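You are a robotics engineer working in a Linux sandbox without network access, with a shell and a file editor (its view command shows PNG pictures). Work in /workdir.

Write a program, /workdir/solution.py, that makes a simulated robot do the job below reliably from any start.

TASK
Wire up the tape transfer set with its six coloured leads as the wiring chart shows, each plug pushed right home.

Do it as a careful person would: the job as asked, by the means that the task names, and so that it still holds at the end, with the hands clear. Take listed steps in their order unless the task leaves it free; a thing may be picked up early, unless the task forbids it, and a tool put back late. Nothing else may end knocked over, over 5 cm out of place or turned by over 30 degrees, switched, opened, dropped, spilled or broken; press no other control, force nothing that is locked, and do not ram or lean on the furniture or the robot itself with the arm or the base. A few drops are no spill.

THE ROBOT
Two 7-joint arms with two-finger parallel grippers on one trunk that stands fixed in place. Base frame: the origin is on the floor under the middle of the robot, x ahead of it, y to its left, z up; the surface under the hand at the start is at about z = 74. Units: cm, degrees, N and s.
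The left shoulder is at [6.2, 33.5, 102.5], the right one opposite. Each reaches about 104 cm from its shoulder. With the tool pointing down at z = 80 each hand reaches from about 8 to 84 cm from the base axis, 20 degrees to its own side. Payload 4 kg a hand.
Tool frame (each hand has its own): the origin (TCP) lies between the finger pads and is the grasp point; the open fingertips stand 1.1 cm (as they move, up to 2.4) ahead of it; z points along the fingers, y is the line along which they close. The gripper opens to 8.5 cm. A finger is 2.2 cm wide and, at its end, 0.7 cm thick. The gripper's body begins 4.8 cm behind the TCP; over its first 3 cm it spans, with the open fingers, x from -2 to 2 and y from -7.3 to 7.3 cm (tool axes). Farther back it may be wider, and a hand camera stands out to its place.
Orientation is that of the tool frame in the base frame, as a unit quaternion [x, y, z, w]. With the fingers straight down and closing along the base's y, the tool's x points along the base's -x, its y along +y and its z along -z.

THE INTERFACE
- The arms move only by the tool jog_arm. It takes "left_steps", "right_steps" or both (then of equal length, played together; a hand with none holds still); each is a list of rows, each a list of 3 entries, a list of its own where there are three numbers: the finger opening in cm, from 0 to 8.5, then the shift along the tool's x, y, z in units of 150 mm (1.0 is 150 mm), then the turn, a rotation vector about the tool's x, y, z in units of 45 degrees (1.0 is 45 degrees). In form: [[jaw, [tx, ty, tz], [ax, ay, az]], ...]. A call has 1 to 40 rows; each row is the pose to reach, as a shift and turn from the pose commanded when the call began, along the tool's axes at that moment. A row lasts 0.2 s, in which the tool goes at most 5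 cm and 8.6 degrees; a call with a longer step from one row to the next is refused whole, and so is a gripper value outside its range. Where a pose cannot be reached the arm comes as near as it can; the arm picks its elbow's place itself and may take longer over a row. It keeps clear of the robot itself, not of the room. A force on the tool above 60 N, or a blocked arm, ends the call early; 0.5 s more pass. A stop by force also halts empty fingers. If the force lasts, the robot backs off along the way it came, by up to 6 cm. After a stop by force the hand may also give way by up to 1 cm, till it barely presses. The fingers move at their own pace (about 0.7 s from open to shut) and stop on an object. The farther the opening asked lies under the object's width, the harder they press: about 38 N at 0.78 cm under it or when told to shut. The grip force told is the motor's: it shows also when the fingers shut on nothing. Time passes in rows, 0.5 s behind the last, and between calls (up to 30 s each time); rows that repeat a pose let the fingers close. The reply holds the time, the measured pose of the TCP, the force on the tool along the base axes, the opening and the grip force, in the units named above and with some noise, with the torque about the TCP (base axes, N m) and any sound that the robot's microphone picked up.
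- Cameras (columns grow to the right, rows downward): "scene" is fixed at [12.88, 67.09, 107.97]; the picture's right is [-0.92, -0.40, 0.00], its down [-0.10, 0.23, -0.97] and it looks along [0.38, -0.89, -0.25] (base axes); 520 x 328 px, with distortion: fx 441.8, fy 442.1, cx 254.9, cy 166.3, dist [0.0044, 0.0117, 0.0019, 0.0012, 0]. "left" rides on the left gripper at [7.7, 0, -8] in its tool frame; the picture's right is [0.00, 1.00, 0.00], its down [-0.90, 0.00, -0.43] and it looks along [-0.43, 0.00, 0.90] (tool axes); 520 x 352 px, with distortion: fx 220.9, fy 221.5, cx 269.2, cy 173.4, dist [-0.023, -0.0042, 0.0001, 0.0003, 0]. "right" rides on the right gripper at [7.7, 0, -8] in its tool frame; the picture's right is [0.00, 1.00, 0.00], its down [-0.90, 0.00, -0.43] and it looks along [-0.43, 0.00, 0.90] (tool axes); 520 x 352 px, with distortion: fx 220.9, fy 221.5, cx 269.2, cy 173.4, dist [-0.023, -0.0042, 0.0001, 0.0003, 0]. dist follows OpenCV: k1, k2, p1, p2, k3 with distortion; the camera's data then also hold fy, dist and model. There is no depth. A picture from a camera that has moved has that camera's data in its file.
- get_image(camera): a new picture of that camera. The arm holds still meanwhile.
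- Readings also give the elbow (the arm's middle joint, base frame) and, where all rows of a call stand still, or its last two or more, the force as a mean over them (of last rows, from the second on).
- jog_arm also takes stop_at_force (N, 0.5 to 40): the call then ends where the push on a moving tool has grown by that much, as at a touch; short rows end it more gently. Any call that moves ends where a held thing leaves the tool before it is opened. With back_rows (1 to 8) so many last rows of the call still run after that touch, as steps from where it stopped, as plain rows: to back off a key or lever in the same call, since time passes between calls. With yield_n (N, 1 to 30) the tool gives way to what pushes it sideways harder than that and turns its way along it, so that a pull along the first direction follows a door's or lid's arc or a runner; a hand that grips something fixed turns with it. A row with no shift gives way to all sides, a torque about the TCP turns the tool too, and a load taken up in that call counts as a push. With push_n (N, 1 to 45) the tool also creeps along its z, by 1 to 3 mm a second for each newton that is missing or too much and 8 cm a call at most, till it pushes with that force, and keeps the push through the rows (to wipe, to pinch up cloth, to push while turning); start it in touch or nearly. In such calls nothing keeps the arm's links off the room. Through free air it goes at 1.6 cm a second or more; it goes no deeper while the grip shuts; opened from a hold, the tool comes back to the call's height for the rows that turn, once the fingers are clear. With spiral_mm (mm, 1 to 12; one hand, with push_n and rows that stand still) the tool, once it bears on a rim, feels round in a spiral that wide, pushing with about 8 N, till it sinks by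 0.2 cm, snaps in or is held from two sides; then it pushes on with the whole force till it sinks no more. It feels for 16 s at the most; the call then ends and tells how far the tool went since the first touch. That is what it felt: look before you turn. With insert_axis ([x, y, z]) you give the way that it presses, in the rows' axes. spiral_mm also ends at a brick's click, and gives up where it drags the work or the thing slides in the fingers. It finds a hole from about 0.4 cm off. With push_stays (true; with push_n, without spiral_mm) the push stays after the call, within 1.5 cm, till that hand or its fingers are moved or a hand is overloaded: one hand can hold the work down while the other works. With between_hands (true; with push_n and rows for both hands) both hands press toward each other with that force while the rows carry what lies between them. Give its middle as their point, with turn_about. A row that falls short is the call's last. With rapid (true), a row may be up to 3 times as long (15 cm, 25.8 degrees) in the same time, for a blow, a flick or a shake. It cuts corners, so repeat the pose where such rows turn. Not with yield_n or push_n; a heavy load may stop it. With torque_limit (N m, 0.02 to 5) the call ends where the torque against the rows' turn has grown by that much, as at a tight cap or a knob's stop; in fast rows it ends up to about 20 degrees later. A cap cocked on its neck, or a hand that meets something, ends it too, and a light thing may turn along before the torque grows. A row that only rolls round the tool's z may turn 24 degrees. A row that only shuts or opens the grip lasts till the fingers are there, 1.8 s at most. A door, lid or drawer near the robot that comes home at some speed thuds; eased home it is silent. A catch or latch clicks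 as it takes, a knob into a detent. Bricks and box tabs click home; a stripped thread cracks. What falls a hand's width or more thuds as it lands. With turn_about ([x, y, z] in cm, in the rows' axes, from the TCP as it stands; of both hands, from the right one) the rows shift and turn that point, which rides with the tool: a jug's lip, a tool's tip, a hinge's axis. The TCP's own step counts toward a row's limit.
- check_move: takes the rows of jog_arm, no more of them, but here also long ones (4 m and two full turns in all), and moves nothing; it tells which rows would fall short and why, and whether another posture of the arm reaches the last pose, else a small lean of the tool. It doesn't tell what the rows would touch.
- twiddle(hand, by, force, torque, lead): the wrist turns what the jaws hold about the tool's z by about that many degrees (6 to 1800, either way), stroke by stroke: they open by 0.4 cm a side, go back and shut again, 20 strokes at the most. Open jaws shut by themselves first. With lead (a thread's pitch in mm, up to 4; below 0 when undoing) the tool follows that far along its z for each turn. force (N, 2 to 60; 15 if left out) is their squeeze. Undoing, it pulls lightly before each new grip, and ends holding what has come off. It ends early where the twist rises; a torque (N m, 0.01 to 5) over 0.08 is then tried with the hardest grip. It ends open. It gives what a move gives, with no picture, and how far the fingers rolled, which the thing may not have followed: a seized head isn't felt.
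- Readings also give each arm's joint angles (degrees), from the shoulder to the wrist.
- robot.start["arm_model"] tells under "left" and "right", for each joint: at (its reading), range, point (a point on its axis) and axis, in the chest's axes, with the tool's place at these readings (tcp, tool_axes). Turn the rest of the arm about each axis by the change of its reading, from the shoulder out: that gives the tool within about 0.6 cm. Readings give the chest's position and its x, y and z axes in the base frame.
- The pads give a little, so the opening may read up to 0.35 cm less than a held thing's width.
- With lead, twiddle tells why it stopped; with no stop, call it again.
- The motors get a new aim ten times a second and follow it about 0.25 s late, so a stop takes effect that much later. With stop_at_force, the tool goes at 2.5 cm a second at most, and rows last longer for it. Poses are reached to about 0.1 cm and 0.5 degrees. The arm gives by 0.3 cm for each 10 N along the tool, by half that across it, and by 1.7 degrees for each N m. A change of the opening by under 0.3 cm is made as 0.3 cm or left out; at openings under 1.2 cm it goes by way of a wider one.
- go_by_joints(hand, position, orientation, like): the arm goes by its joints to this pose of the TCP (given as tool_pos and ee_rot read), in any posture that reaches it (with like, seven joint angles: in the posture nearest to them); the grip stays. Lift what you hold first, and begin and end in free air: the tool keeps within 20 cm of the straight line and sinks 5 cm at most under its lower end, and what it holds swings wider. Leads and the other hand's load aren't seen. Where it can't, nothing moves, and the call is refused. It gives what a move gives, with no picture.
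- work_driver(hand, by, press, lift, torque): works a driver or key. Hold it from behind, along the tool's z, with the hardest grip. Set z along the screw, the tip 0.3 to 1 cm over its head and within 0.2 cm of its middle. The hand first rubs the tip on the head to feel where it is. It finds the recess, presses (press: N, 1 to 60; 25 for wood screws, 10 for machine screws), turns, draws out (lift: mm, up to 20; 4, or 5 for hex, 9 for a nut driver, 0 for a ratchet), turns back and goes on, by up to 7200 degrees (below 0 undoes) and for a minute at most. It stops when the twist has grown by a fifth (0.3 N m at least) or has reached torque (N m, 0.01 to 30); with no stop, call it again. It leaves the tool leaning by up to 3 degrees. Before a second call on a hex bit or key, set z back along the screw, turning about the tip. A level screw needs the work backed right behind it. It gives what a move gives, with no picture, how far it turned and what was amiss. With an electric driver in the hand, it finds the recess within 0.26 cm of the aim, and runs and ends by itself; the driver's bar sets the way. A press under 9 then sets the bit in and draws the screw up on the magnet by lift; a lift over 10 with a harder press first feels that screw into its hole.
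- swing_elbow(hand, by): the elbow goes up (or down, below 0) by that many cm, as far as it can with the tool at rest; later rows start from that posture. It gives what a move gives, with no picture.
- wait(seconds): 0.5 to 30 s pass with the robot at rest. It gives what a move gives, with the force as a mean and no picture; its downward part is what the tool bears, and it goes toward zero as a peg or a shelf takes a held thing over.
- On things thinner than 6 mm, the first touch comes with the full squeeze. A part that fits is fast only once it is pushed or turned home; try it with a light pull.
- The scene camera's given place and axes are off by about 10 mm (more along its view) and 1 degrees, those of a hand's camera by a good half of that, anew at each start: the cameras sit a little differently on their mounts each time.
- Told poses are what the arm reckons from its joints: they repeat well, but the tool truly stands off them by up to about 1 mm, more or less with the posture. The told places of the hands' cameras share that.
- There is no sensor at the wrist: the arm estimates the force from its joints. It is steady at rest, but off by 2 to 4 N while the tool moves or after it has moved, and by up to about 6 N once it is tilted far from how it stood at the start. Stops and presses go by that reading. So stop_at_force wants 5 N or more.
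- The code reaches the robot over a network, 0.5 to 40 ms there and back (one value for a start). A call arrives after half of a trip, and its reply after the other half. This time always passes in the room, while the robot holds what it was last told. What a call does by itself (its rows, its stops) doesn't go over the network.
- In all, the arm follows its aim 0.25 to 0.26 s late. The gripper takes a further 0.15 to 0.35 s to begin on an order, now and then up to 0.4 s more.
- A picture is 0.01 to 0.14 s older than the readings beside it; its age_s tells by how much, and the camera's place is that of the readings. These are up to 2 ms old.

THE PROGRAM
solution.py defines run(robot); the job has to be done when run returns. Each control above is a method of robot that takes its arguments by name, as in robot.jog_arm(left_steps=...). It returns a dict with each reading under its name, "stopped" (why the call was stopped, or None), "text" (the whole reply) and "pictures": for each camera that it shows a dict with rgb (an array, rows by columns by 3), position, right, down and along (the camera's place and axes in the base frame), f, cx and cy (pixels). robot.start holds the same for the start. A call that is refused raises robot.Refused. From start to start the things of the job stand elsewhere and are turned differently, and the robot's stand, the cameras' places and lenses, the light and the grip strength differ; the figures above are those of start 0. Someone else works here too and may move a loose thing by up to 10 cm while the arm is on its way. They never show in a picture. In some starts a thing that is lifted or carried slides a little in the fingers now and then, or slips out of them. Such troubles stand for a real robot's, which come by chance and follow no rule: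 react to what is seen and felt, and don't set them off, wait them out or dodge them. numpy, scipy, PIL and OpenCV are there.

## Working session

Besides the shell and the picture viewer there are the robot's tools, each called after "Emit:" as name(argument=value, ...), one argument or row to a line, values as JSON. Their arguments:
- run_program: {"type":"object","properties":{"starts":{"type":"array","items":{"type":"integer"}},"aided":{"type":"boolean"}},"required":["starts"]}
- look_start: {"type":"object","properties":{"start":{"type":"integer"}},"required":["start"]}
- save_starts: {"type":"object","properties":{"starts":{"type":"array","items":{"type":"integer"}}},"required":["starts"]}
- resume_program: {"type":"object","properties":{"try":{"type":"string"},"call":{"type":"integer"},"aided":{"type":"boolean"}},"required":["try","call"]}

Start 0 reads:
time_s: 0.0
left_tool_pos: [45.51, 6.78, 109.77]
left_ee_rot: [0.0, 1.0, 0.0, 0.001]
left_force: [0.0, 0.0, 0.0]
left_ft_torque: [0.0, 0.0, 0.0]
left_width: 8.51
left_gripper_force: 0.1
left_joint angles: [23.9, 23.2, -15.6, 68.5, 6.1, 88.9, 141.6]
left_elbow: [21.31, 26.78, 141.19]
right_tool_pos: [48.46, -39.83, 105.38]
right_ee_rot: [0.001, 1.0, 0.0, 0.002]
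right_force: [0.0, 0.0, 0.0]
right_ft_torque: [0.0, 0.0, 0.0]
right_width: 8.51
right_gripper_force: 0.0
right_joint angles: [28.4, 21.8, 55.1, 86.4, -18.0, 81.0, -152.5]
right_elbow: [20.49, -26.09, 141.42]
chest position: [0.01, 0.01, 102.48]
chest axes: [[1.0, 0.0, 0.0], [0.0, 1.0, 0.0], [0.0, 0.0, 1.0]]
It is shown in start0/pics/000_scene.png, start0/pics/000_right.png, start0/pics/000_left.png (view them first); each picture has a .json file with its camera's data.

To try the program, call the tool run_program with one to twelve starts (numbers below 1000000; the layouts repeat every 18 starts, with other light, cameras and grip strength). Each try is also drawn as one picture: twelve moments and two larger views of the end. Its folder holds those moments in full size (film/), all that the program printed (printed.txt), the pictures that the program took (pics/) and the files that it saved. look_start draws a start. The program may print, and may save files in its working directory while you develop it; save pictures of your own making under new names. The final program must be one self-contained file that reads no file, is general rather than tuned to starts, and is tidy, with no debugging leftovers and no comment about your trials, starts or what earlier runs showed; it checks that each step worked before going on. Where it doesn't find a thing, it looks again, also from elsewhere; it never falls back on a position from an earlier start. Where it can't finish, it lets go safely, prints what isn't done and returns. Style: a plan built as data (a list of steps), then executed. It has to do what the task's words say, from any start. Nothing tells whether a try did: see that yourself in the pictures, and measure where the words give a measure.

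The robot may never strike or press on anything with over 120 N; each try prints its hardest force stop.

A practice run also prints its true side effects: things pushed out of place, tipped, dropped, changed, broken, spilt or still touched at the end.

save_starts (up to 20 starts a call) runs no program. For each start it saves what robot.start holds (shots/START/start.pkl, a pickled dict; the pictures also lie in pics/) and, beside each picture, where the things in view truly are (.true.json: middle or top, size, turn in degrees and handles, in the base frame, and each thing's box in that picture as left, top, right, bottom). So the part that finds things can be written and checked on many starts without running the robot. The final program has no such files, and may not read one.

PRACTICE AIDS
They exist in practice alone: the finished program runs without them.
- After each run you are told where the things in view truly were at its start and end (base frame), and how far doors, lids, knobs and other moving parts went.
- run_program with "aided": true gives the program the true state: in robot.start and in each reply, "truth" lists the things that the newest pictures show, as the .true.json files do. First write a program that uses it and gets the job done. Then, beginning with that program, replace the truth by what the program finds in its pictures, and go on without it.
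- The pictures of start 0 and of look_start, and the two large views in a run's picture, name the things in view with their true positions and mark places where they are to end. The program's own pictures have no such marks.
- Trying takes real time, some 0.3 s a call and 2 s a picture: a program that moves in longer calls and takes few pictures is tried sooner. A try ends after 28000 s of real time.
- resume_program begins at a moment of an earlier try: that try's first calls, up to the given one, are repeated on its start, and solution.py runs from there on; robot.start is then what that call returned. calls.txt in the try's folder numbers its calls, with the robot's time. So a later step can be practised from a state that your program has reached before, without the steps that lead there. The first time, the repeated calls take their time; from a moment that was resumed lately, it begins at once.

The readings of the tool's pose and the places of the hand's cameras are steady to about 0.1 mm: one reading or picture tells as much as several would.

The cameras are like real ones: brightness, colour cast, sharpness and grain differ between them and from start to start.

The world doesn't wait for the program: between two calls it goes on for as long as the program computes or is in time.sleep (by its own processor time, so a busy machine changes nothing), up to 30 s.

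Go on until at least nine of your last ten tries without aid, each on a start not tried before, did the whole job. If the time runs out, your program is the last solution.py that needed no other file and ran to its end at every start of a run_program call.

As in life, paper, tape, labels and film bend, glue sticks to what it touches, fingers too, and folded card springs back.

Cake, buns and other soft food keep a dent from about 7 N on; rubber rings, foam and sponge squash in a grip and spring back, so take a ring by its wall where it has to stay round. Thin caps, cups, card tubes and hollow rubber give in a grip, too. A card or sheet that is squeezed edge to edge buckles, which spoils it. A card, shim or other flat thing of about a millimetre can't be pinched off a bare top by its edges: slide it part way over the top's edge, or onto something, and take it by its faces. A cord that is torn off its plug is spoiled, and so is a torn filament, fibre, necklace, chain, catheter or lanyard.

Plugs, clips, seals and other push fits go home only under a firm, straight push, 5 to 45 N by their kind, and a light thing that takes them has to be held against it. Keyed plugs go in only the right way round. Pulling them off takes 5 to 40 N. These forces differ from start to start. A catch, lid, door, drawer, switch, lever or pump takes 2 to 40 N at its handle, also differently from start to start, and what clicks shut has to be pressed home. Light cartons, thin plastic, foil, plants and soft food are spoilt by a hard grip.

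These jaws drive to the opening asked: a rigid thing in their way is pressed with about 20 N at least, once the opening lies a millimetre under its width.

```bash
cd /workdir; ls -laR . | head -50; cat start0/pics/*.json
```

```text
.:
total 16
drwxr-xr-x  4 agent agent 4096 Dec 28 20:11 .
drwxr-xr-x 22 root  root  4096 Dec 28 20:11 ..
drwxr-xr-x  2 agent agent 4096 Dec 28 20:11 pics
drwxr-xr-x  3 agent agent 4096 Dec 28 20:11 start0

./pics:
total 8
drwxr-xr-x 2 agent agent 4096 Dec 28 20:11 .
drwxr-xr-x 4 agent agent 4096 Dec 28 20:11 ..

./start0:
total 12
drwxr-xr-x 3 agent agent 4096 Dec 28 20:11 .
drwxr-xr-x 4 agent agent 4096 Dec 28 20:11 ..
drwxr-xr-x 2 agent agent 4096 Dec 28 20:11 pics

./start0/pics:
total 800
drwxr-xr-x 2 agent agent   4096 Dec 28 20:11 .
drwxr-xr-x 3 agent agent   4096 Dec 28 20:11 ..
-rw-r--r-- 1 agent agent    266 Jan  1  1970 000_left.json
-rw-r--r-- 1 agent agent 259321 Jan  1  1970 000_left.png
-rw-r--r-- 1 agent agent    272 Jan  1  1970 000_right.json
-rw-r--r-- 1 agent agent 256577 Jan  1  1970 000_right.png
-rw-r--r-- 1 agent agent    272 Jan  1  1970 000_scene.json
-rw-r--r-- 1 agent agent 277658 Jan  1  1970 000_scene.png
{"position": [37.88, 6.9, 117.79], "right": [-0.0007, 1.0, 0.0], "down": [0.9022, 0.0006, 0.4312], "along": [0.4312, 0.0003, -0.9022], "f": 220.9, "cx": 269.2, "cy": 173.4, "fy": 221.5, "dist": [-0.023, -0.0042, 0.0001, 0.0003, 0], "model": "radial", "age_s": 0.036}{"position": [40.64, -39.84, 113.32], "right": [0.0004, 1.0, 0.0008], "down": [0.9012, -0.0006, 0.4335], "along": [0.4335, 0.0005, -0.9012], "f": 220.9, "cx": 269.2, "cy": 173.4, "fy": 221.5, "dist": [-0.023, -0.0042, 0.0001, 0.0003, 0], "model": "radial", "age_s": 0.045}{"position": [12.88, 67.09, 107.97], "right": [-0.9183, -0.3959, 0.0], "down": [-0.1005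, 0.233, -0.9673], "along": [0.383, -0.8882, -0.2537], "f": 441.8, "cx": 254.9, "cy": 166.3, "fy": 442.1, "dist": [0.0044, 0.0117, 0.0019, 0.0012, 0], "model": "radial", "age_s": 0.023}
```

View /workdir/start0/pics/000_scene.png

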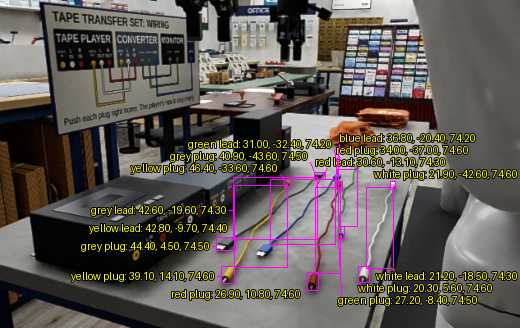

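View /workdir/start0/pics/000_left.png

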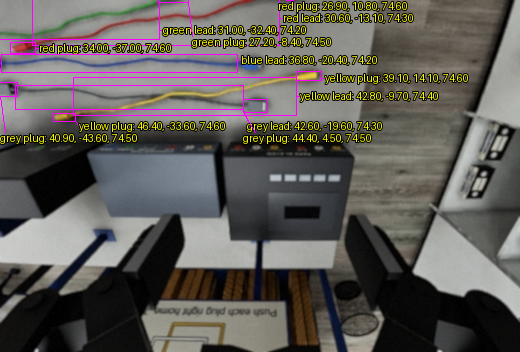

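View /workdir/start0/pics/000_right.png

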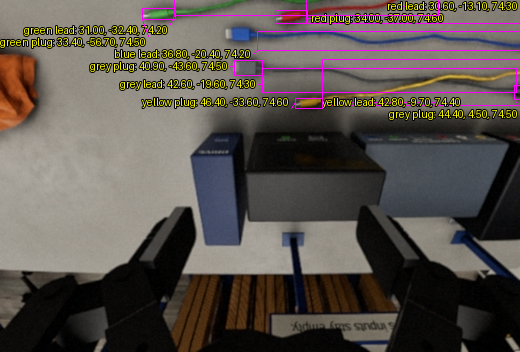

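Emit:
save_starts(
  starts=[0,1,2,3,4,5,6,7,8,9,10,11,12,13,14,15,16,17],
)

```text
shots/0: start.pkl, pics/000_scene.true.json, pics/000_right.true.json, pics/000_left.true.json
shots/1: start.pkl, pics/000_scene.true.json, pics/000_right.true.json, pics/000_left.true.json
shots/2: start.pkl, pics/000_scene.true.json, pics/000_right.true.json, pics/000_left.true.json
shots/3: start.pkl, pics/000_scene.true.json, pics/000_right.true.json, pics/000_left.true.json
shots/4: start.pkl, pics/000_scene.true.json, pics/000_right.true.json, pics/000_left.true.json
shots/5: start.pkl, pics/000_scene.true.json, pics/000_right.true.json, pics/000_left.true.json
shots/6: start.pkl, pics/000_scene.true.json, pics/000_right.true.json, pics/000_left.true.json
shots/7: start.pkl, pics/000_scene.true.json, pics/000_right.true.json, pics/000_left.true.json
shots/8: start.pkl, pics/000_scene.true.json, pics/000_right.true.json, pics/000_left.true.json
shots/9: start.pkl, pics/000_scene.true.json, pics/000_right.true.json, pics/000_left.true.json
shots/10: start.pkl, pics/000_scene.true.json, pics/000_right.true.json, pics/000_left.true.json
shots/11: start.pkl, pics/000_scene.true.json, pics/000_right.true.json, pics/000_left.true.json
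shots/12: start.pkl, pics/000_scene.true.json, pics/000_right.true.json, pics/000_left.true.json
shots/13: start.pkl, pics/000_scene.true.json, pics/000_right.true.json, pics/000_left.true.json
shots/14: start.pkl, pics/000_scene.true.json, pics/000_right.true.json, pics/000_left.true.json
shots/15: start.pkl, pics/000_scene.true.json, pics/000_right.true.json, pics/000_left.true.json
shots/16: start.pkl, pics/000_scene.true.json, pics/000_right.true.json, pics/000_left.true.json
shots/17: start.pkl, pics/000_scene.true.json, pics/000_right.true.json, pics/000_left.true.json
```

```bash
cd /workdir; nproc; free -g; python3 -c "import cv2, scipy, numpy, sys; print(cv2.__version__, scipy.__version__, numpy.__version__, sys.version)"; pip list 2>/dev/null
```

```text
2
               total        used        free      shared  buff/cache   available
Mem:               3           0           3           0           0           3
Swap:              0           0           0
4.12.0 1.16.1 2.3.5 3.13.15 (main, Aug  5 2026, 12:25:43) [GCC 15.3.0]
```

```bash
cd /workdir; ls -R shots/0; cat shots/0/pics/*.true.json; python3 -c "
import pickle
s=pickle.load(open('shots/0/start.pkl','rb'))
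for k,v in s.items():
    if k=='pictures':
        for c,p in v.items(): print(c,{a:(b.shape if a=='rgb' else b) for a,b in p.items()})
    else: print(k,':',v)
"
```

```text
shots/0:
pics
start.pkl

shots/0/pics:
000_left.json
000_left.png
000_left.true.json
000_right.json
000_right.png
000_right.true.json
000_scene.json
000_scene.png
000_scene.true.json
{"time_s": 0.0, "things": [{"name": "yellow lead", "centre": [42.8, -9.7, 74.4], "corners": [[39.5, 12.0, 74.6], [46.0, -31.5, 74.6], [46.0, -31.5, 74.6], [39.5, 12.0, 74.6]], "top_z": 74.6, "box": [73, 77, 296, 115]}, {"name": "yellow plug", "centre": [39.1, 14.1, 74.6], "size": [1.2, 1.2, 4.7], "yaw": 8.0, "tilt": 90, "foot_top_z": [73.9, 75.3], "box": [296, 71, 321, 80]}, {"name": "yellow plug", "centre": [46.4, -33.6, 74.6], "size": [1.2, 1.2, 4.7], "yaw": -171.0, "tilt": 90, "foot_top_z": [73.9, 75.3], "box": [53, 113, 75, 121]}, {"name": "white lead", "centre": [21.2, -18.5, 74.3], "corners": [[20.4, 3.5, 74.6], [21.8, -40.5, 74.6], [21.8, -40.5, 74.6], [20.4, 3.5, 74.6]], "top_z": 74.6}, {"name": "white plug", "centre": [20.3, 5.6, 74.6], "size": [1.2, 1.2, 4.7], "yaw": 2.0, "tilt": 90, "foot_top_z": [73.9, 75.3]}, {"name": "white plug", "centre": [21.9, -42.6, 74.6], "size": [1.2, 1.2, 4.7], "yaw": -178.0, "tilt": 90, "foot_top_z": [73.9, 75.3]}, {"name": "red lead", "centre": [30.6, -13.1, 74.3], "corners": [[27.2, 8.7, 74.6], [33.7, -34.8, 74.6], [33.7, -34.8, 74.6], [27.2, 8.7, 74.6]], "top_z": 74.6, "box": [32, -7, 279, 45]}, {"name": "red plug", "centre": [26.9, 10.8, 74.6], "size": [1.2, 1.2, 4.7], "yaw": 9.0, "tilt": 90, "foot_top_z": [74.0, 75.2], "box": [278, -14, 309, -1]}, {"name": "red plug", "centre": [34.0, -37.0, 74.6], "size": [1.2, 1.2, 4.7], "yaw": -171.0, "tilt": 90, "foot_top_z": [74.0, 75.2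], "box": [10, 42, 35, 53]}, {"name": "grey lead", "centre": [42.6, -19.6, 74.3], "corners": [[41.0, -41.5, 74.5], [41.0, -41.5, 74.5], [44.2, 2.4, 74.5], [44.2, 2.4, 74.5]], "top_z": 74.5, "box": [15, 85, 243, 109]}, {"name": "grey plug", "centre": [44.4, 4.5, 74.5], "size": [2.0, 1.1, 4.6], "yaw": -4.0, "tilt": 90, "foot_top_z": [74.0, 75.1], "box": [243, 99, 267, 112]}, {"name": "grey plug", "centre": [40.9, -43.6, 74.5], "size": [2.0, 1.1, 4.6], "yaw": 176.0, "tilt": 90, "foot_top_z": [74.0, 75.1], "box": [-7, 82, 17, 96]}, {"name": "green lead", "centre": [31.0, -32.4, 74.2], "corners": [[27.8, -10.7, 74.5], [33.2, -54.3, 74.5], [33.2, -54.3, 74.5], [27.8, -10.7, 74.5]], "top_z": 74.5, "box": [-5, -1, 159, 39]}, {"name": "green plug", "centre": [27.2, -8.4, 74.5], "size": [1.0, 1.0, 5.1], "yaw": 15.0, "tilt": 90, "foot_top_z": [74.0, 75.0], "box": [157, -12, 188, 2]}, {"name": "green plug", "centre": [33.4, -56.7, 74.5], "size": [1.0, 1.0, 5.1], "yaw": -175.0, "tilt": 90, "foot_top_z": [74.0, 75.0]}, {"name": "blue lead", "centre": [36.8, -20.4, 74.2], "corners": [[37.3, 1.7, 74.4], [36.3, -42.3, 74.4], [36.3, -42.3, 74.4], [37.3, 1.7, 74.4]], "top_z": 74.4, "box": [1, 54, 237, 72]}]}{"time_s": 0.0, "things": [{"name": "yellow lead", "centre": [42.8, -9.7, 74.4], "corners": [[39.5, 12.0, 74.6], [46.0, -31.5, 74.6], [46.0, -31.5, 74.6], [39.5, 12.0, 74.6]], "top_z": 74.6, "box": [322, 59, 548, 105]}, {"name": "yellow plug", "centre": [39.1, 14.1, 74.6], "size": [1.2, 1.2, 4.7], "yaw": 8.0, "tilt": 90, "foot_top_z": [73.9, 75.3]}, {"name": "yellow plug", "centre": [46.4, -33.6, 74.6], "size": [1.2, 1.2, 4.7], "yaw": -171.0, "tilt": 90, "foot_top_z": [73.9, 75.3], "box": [295, 98, 322, 108]}, {"name": "white lead", "centre": [21.2, -18.5, 74.3], "corners": [[20.4, 3.5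, 74.6], [21.8, -40.5, 74.6], [21.8, -40.5, 74.6], [20.4, 3.5, 74.6]], "top_z": 74.6}, {"name": "white plug", "centre": [20.3, 5.6, 74.6], "size": [1.2, 1.2, 4.7], "yaw": 2.0, "tilt": 90, "foot_top_z": [73.9, 75.3]}, {"name": "white plug", "centre": [21.9, -42.6, 74.6], "size": [1.2, 1.2, 4.7], "yaw": -178.0, "tilt": 90, "foot_top_z": [73.9, 75.3]}, {"name": "red lead", "centre": [30.6, -13.1, 74.3], "corners": [[27.2, 8.7, 74.6], [33.7, -34.8, 74.6], [33.7, -34.8, 74.6], [27.2, 8.7, 74.6]], "top_z": 74.6, "box": [306, -24, 532, 23]}, {"name": "red plug", "centre": [26.9, 10.8, 74.6], "size": [1.2, 1.2, 4.7], "yaw": 9.0, "tilt": 90, "foot_top_z": [74.0, 75.2]}, {"name": "red plug", "centre": [34.0, -37.0, 74.6], "size": [1.2, 1.2, 4.7], "yaw": -171.0, "tilt": 90, "foot_top_z": [74.0, 75.2], "box": [275, 10, 307, 23]}, {"name": "grey lead", "centre": [42.6, -19.6, 74.3], "corners": [[41.0, -41.5, 74.5], [41.0, -41.5, 74.5], [44.2, 2.4, 74.5], [44.2, 2.4, 74.5]], "top_z": 74.5, "box": [262, 68, 516, 92]}, {"name": "grey plug", "centre": [44.4, 4.5, 74.5], "size": [2.0, 1.1, 4.6], "yaw": -4.0, "tilt": 90, "foot_top_z": [74.0, 75.1], "box": [514, 85, 540, 99]}, {"name": "grey plug", "centre": [40.9, -43.6, 74.5], "size": [2.0, 1.1, 4.6], "yaw": 176.0, "tilt": 90, "foot_top_z": [74.0, 75.1], "box": [234, 60, 262, 75]}, {"name": "green lead", "centre": [31.0, -32.4, 74.2], "corners": [[27.8, -10.7, 74.5], [33.2, -54.3, 74.5], [33.2, -54.3, 74.5], [27.8, -10.7, 74.5]], "top_z": 74.5, "box": [174, -23, 438, 15]}, {"name": "green plug", "centre": [27.2, -8.4, 74.5], "size": [1.0, 1.0, 5.1], "yaw": 15.0, "tilt": 90, "foot_top_z": [74.0, 75.0]}, {"name": "green plug", "centre": [33.4, -56.7, 74.5], "size": [1.0, 1.0, 5.1], "yaw": -175.0, "tilt": 90, "foot_top_z": [74.0, 75.0], "box":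 [142, 8, 175, 19]}, {"name": "blue lead", "centre": [36.8, -20.4, 74.2], "corners": [[37.3, 1.7, 74.4], [36.3, -42.3, 74.4], [36.3, -42.3, 74.4], [37.3, 1.7, 74.4]], "top_z": 74.4, "box": [257, 31, 529, 50]}]}{"time_s": 0.0, "things": [{"name": "yellow lead", "centre": [42.8, -9.7, 74.4], "corners": [[39.5, 12.0, 74.6], [46.0, -31.5, 74.6], [46.0, -31.5, 74.6], [39.5, 12.0, 74.6]], "top_z": 74.6, "box": [234, 185, 287, 267]}, {"name": "yellow plug", "centre": [39.1, 14.1, 74.6], "size": [1.2, 1.2, 4.7], "yaw": 8.0, "tilt": 90, "foot_top_z": [73.9, 75.3], "box": [221, 266, 234, 283]}, {"name": "yellow plug", "centre": [46.4, -33.6, 74.6], "size": [1.2, 1.2, 4.7], "yaw": -171.0, "tilt": 90, "foot_top_z": [73.9, 75.3], "box": [284, 179, 291, 187]}, {"name": "white lead", "centre": [21.2, -18.5, 74.3], "corners": [[20.4, 3.5, 74.6], [21.8, -40.5, 74.6], [21.8, -40.5, 74.6], [20.4, 3.5, 74.6]], "top_z": 74.6, "box": [366, 187, 393, 268]}, {"name": "white plug", "centre": [20.3, 5.6, 74.6], "size": [1.2, 1.2, 4.7], "yaw": 2.0, "tilt": 90, "foot_top_z": [73.9, 75.3], "box": [358, 266, 369, 282]}, {"name": "white plug", "centre": [21.9, -42.6, 74.6], "size": [1.2, 1.2, 4.7], "yaw": -178.0, "tilt": 90, "foot_top_z": [73.9, 75.3], "box": [390, 181, 395, 189]}, {"name": "red lead", "centre": [30.6, -13.1, 74.3], "corners": [[27.2, 8.7, 74.6], [33.7, -34.8, 74.6], [33.7, -34.8, 74.6], [27.2, 8.7, 74.6]], "top_z": 74.6, "box": [315, 187, 340, 273]}, {"name": "red plug", "centre": [26.9, 10.8, 74.6], "size": [1.2, 1.2, 4.7], "yaw": 9.0, "tilt": 90, "foot_top_z": [74.0, 75.2], "box": [307, 272, 318, 290]}, {"name": "red plug", "centre": [34.0, -37.0, 74.6], "size": [1.2, 1.2, 4.7], "yaw": -171.0, "tilt": 90, "foot_top_z": [74.0, 75.2], "box": [336, 181, 342, 189]}, {"name": "grey lead",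 "centre": [42.6, -19.6, 74.3], "corners": [[41.0, -41.5, 74.5], [41.0, -41.5, 74.5], [44.2, 2.4, 74.5], [44.2, 2.4, 74.5]], "top_z": 74.5, "box": [233, 177, 317, 239]}, {"name": "grey plug", "centre": [44.4, 4.5, 74.5], "size": [2.0, 1.1, 4.6], "yaw": -4.0, "tilt": 90, "foot_top_z": [74.0, 75.1], "box": [216, 237, 235, 250]}, {"name": "grey plug", "centre": [40.9, -43.6, 74.5], "size": [2.0, 1.1, 4.6], "yaw": 176.0, "tilt": 90, "foot_top_z": [74.0, 75.1], "box": [314, 172, 325, 179]}, {"name": "green lead", "centre": [31.0, -32.4, 74.2], "corners": [[27.8, -10.7, 74.5], [33.2, -54.3, 74.5], [33.2, -54.3, 74.5], [27.8, -10.7, 74.5]], "top_z": 74.5, "box": [338, 169, 357, 226]}, {"name": "green plug", "centre": [27.2, -8.4, 74.5], "size": [1.0, 1.0, 5.1], "yaw": 15.0, "tilt": 90, "foot_top_z": [74.0, 75.0], "box": [338, 226, 344, 239]}, {"name": "green plug", "centre": [33.4, -56.7, 74.5], "size": [1.0, 1.0, 5.1], "yaw": -175.0, "tilt": 90, "foot_top_z": [74.0, 75.0]}, {"name": "blue lead", "centre": [36.8, -20.4, 74.2], "corners": [[37.3, 1.7, 74.4], [36.3, -42.3, 74.4], [36.3, -42.3, 74.4], [37.3, 1.7, 74.4]], "top_z": 74.4, "box": [270, 179, 335, 244]}]}stopped : None
text : time_s: 0.0
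left_tool_pos: [45.51, 6.78, 109.77]
left_ee_rot: [0.0, 1.0, 0.0, 0.001]
left_force: [0.0, 0.0, 0.0]
left_ft_torque: [0.0, 0.0, 0.0]
left_width: 8.51
left_gripper_force: 0.1
left_joint angles: [23.9, 23.2, -15.6, 68.5, 6.1, 88.9, 141.6]
left_elbow: [21.31, 26.78, 141.19]
right_tool_pos: [48.46, -39.83, 105.38]
right_ee_rot: [0.001, 1.0, 0.0, 0.002]
right_force: [0.0, 0.0, 0.0]
right_ft_torque: [0.0, 0.0, 0.0]
right_width: 8.51
right_gripper_force: 0.0
right_joint angles: [28.4, 21.8, 55.1, 86.4, -18.0, 81.0, -152.5]
right_elbow: [20.49, -26.09, 141.42]
chest position: [0.01, 0.01, 102.48]
chest axes: [[1.0, 0.0, 0.0], [0.0, 1.0, 0.0], [0.0, 0.0, 1.0]]
time_s : 0.0
left_tool_pos : [45.51, 6.78, 109.77]
left_ee_rot : [0.0, 1.0, 0.0, 0.001]
left_force : [0.0, 0.0, 0.0]
left_ft_torque : [0.0, 0.0, 0.0]
left_width : 8.51
left_gripper_force : 0.1
left_joint angles : [23.9, 23.2, -15.6, 68.5, 6.1, 88.9, 141.6]
left_elbow : [21.31, 26.78, 141.19]
right_tool_pos : [48.46, -39.83, 105.38]
right_ee_rot : [0.001, 1.0, 0.0, 0.002]
right_force : [0.0, 0.0, 0.0]
right_ft_torque : [0.0, 0.0, 0.0]
right_width : 8.51
right_gripper_force : 0.0
right_joint angles : [28.4, 21.8, 55.1, 86.4, -18.0, 81.0, -152.5]
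right_elbow : [20.49, -26.09, 141.42]
chest position : [0.01, 0.01, 102.48]
chest axes : [[1.0, 0.0, 0.0], [0.0, 1.0, 0.0], [0.0, 0.0, 1.0]]
scene {'position': array([ 12.88,  67.09, 107.97]), 'right': array([-0.9183, -0.3959,  0.    ]), 'down': array([-0.1005,  0.233 , -0.9673]), 'along': array([ 0.383 , -0.8882, -0.2537]), 'f': 441.8, 'cx': 254.9, 'cy': 166.3, 'fy': 442.1, 'dist': array([0.0044, 0.0117, 0.0019, 0.0012, 0.    ]), 'model': 'radial', 'age_s': 0.023, 'rgb': (328, 520, 3)}
right {'position': array([ 40.64, -39.84, 113.32]), 'right': array([4.e-04, 1.e+00, 8.e-04]), 'down': array([ 9.012e-01, -6.000e-04,  4.335e-01]), 'along': array([ 4.335e-01,  5.000e-04, -9.012e-01]), 'f': 220.9, 'cx': 269.2, 'cy': 173.4, 'fy': 221.5, 'dist': array([-0.023 , -0.0042,  0.0001,  0.0003,  0.    ]), 'model': 'radial', 'age_s': 0.045, 'rgb': (352, 520, 3)}
left {'position': array([ 37.88,   6.9 , 117.79]), 'right': array([-7.e-04,  1.e+00,  0.e+00]), 'down': array([9.022e-01, 6.000e-04, 4.312e-01]), 'along': array([ 4.312e-01,  3.000e-04, -9.022e-01]), 'f': 220.9, 'cx': 269.2, 'cy': 173.4, 'fy': 221.5, 'dist': array([-0.023 , -0.0042,  0.0001,  0.0003,  0.    ]), 'model': 'radial', 'age_s': 0.036, 'rgb': (352, 520, 3)}
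arm_model : {'left': {'at': [23.95, 23.25, -15.57, 68.54, 6.11, 88.94, 141.59], 'range': [[-175.0, 175.0], [-126.0, 126.0], [-175.0, 175.0], [2.0, 145.0], [-175.0, 175.0], [-117.0, 117.0], [-175.0, 175.0]], 'point': [[6.0, 33.0, -12.84], [6.22, 33.49, 0.0], [14.07, 30.7, 19.33], [21.26, 26.84, 38.73], [37.2, 13.39, 38.42], [45.49, 6.79, 38.24], [45.49, 6.78, 21.49]], 'axis': [[0.0, 0.0, -1.0], [0.4059, 0.9139, 0.0], [0.3608, -0.1602, 0.9188], [0.6164, 0.7803, -0.106], [0.7834, -0.6213, -0.0177], [0.6214, 0.7835, 0.0005], [0.0009, -0.0001, -1.0]], 'slides': [False, False, False, False, False, False, False], 'tcp': [45.5, 6.78, 7.29], 'tool_axes': [[-1.0, 0.0001, -0.0009], [0.0001, 1.0, -0.0001], [0.0009, -0.0001, -1.0]]}, 'right': {'at': [28.4, 21.78, 55.11, 86.41, -18.04, 81.01, -152.5], 'range': [[-175.0, 175.0], [-126.0, 126.0], [-175.0, 175.0], [2.0, 145.0], [-175.0, 175.0], [-117.0, 117.0], [-175.0, 175.0]], 'point': [[6.0, -33.0, -12.84], [6.26, -33.47, 0.0], [13.43, -30.32, 19.54], [20.55, -26.06, 38.88], [39.06, -35.03, 35.48], [48.35, -39.85, 33.85], [48.41, -39.83, 17.11]], 'axis': [[0.0, 0.0, 1.0], [-0.4756, 0.8797, 0.0], [-0.3264, -0.1764, -0.9286], [0.398, 0.8654, -0.3043], [-0.8761, 0.4569, 0.1537], [0.4627, 0.8865, 0.0017], [-0.0031, -0.0003, 1.0]], 'slides': [False, False, False, False, False, False, False], 'tcp': [48.45, -39.83, 2.9], 'tool_axes': [[-1.0, 0.0011, -0.0031], [0.0011, 1.0, 0.0003], [0.0031, 0.0003, -1.0]]}}
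```

```bash
cd /workdir; mkdir -p v; cat > mont.py <<'E'
import sys, cv2, numpy as np
def mont(files, cols, scale=1.0, out='v/m.png', labels=None):
    ims=[cv2.imread(f) if isinstance(f,str) else f for f in files]
    ims=[cv2.resize(i,None,fx=scale,fy=scale,interpolation=cv2.INTER_CUBIC if scale>1 else cv2.INTER_AREA) for i in ims]
    h=max(i.shape[0] for i in ims); w=max(i.shape[1] for i in ims)
    rows=(len(ims)+cols-1)//cols
    M=np.zeros((rows*h,cols*w,3),np.uint8)
    for k,i in enumerate(ims):
        i=i.copy()
        lab=labels[k] if labels else (files[k][-28:] if isinstance(files[k],str) else str(k))
        cv2.putText(i,lab,(3,12),0,0.42,(0,255,255),1)
        M[k//cols*h:k//cols*h+i.shape[0],k%cols*w:k%cols*w+i.shape[1]]=i
    cv2.imwrite(out,M)
if __name__=='__main__':
    mont(sys.argv[4:],int(sys.argv[2]),float(sys.argv[3]),sys.argv[1])
E
python3 mont.py v/a.png 3 1 shots/{0,1,2,3,4,5,6,7,8}/pics/000_scene.png
python3 mont.py v/b.png 3 1 shots/{9,10,11,12,13,14,15,16,17}/pics/000_scene.png
python3 mont.py v/c.png 1 3 shots/0/pics/000_scene.png
```

```text
(no output)
```

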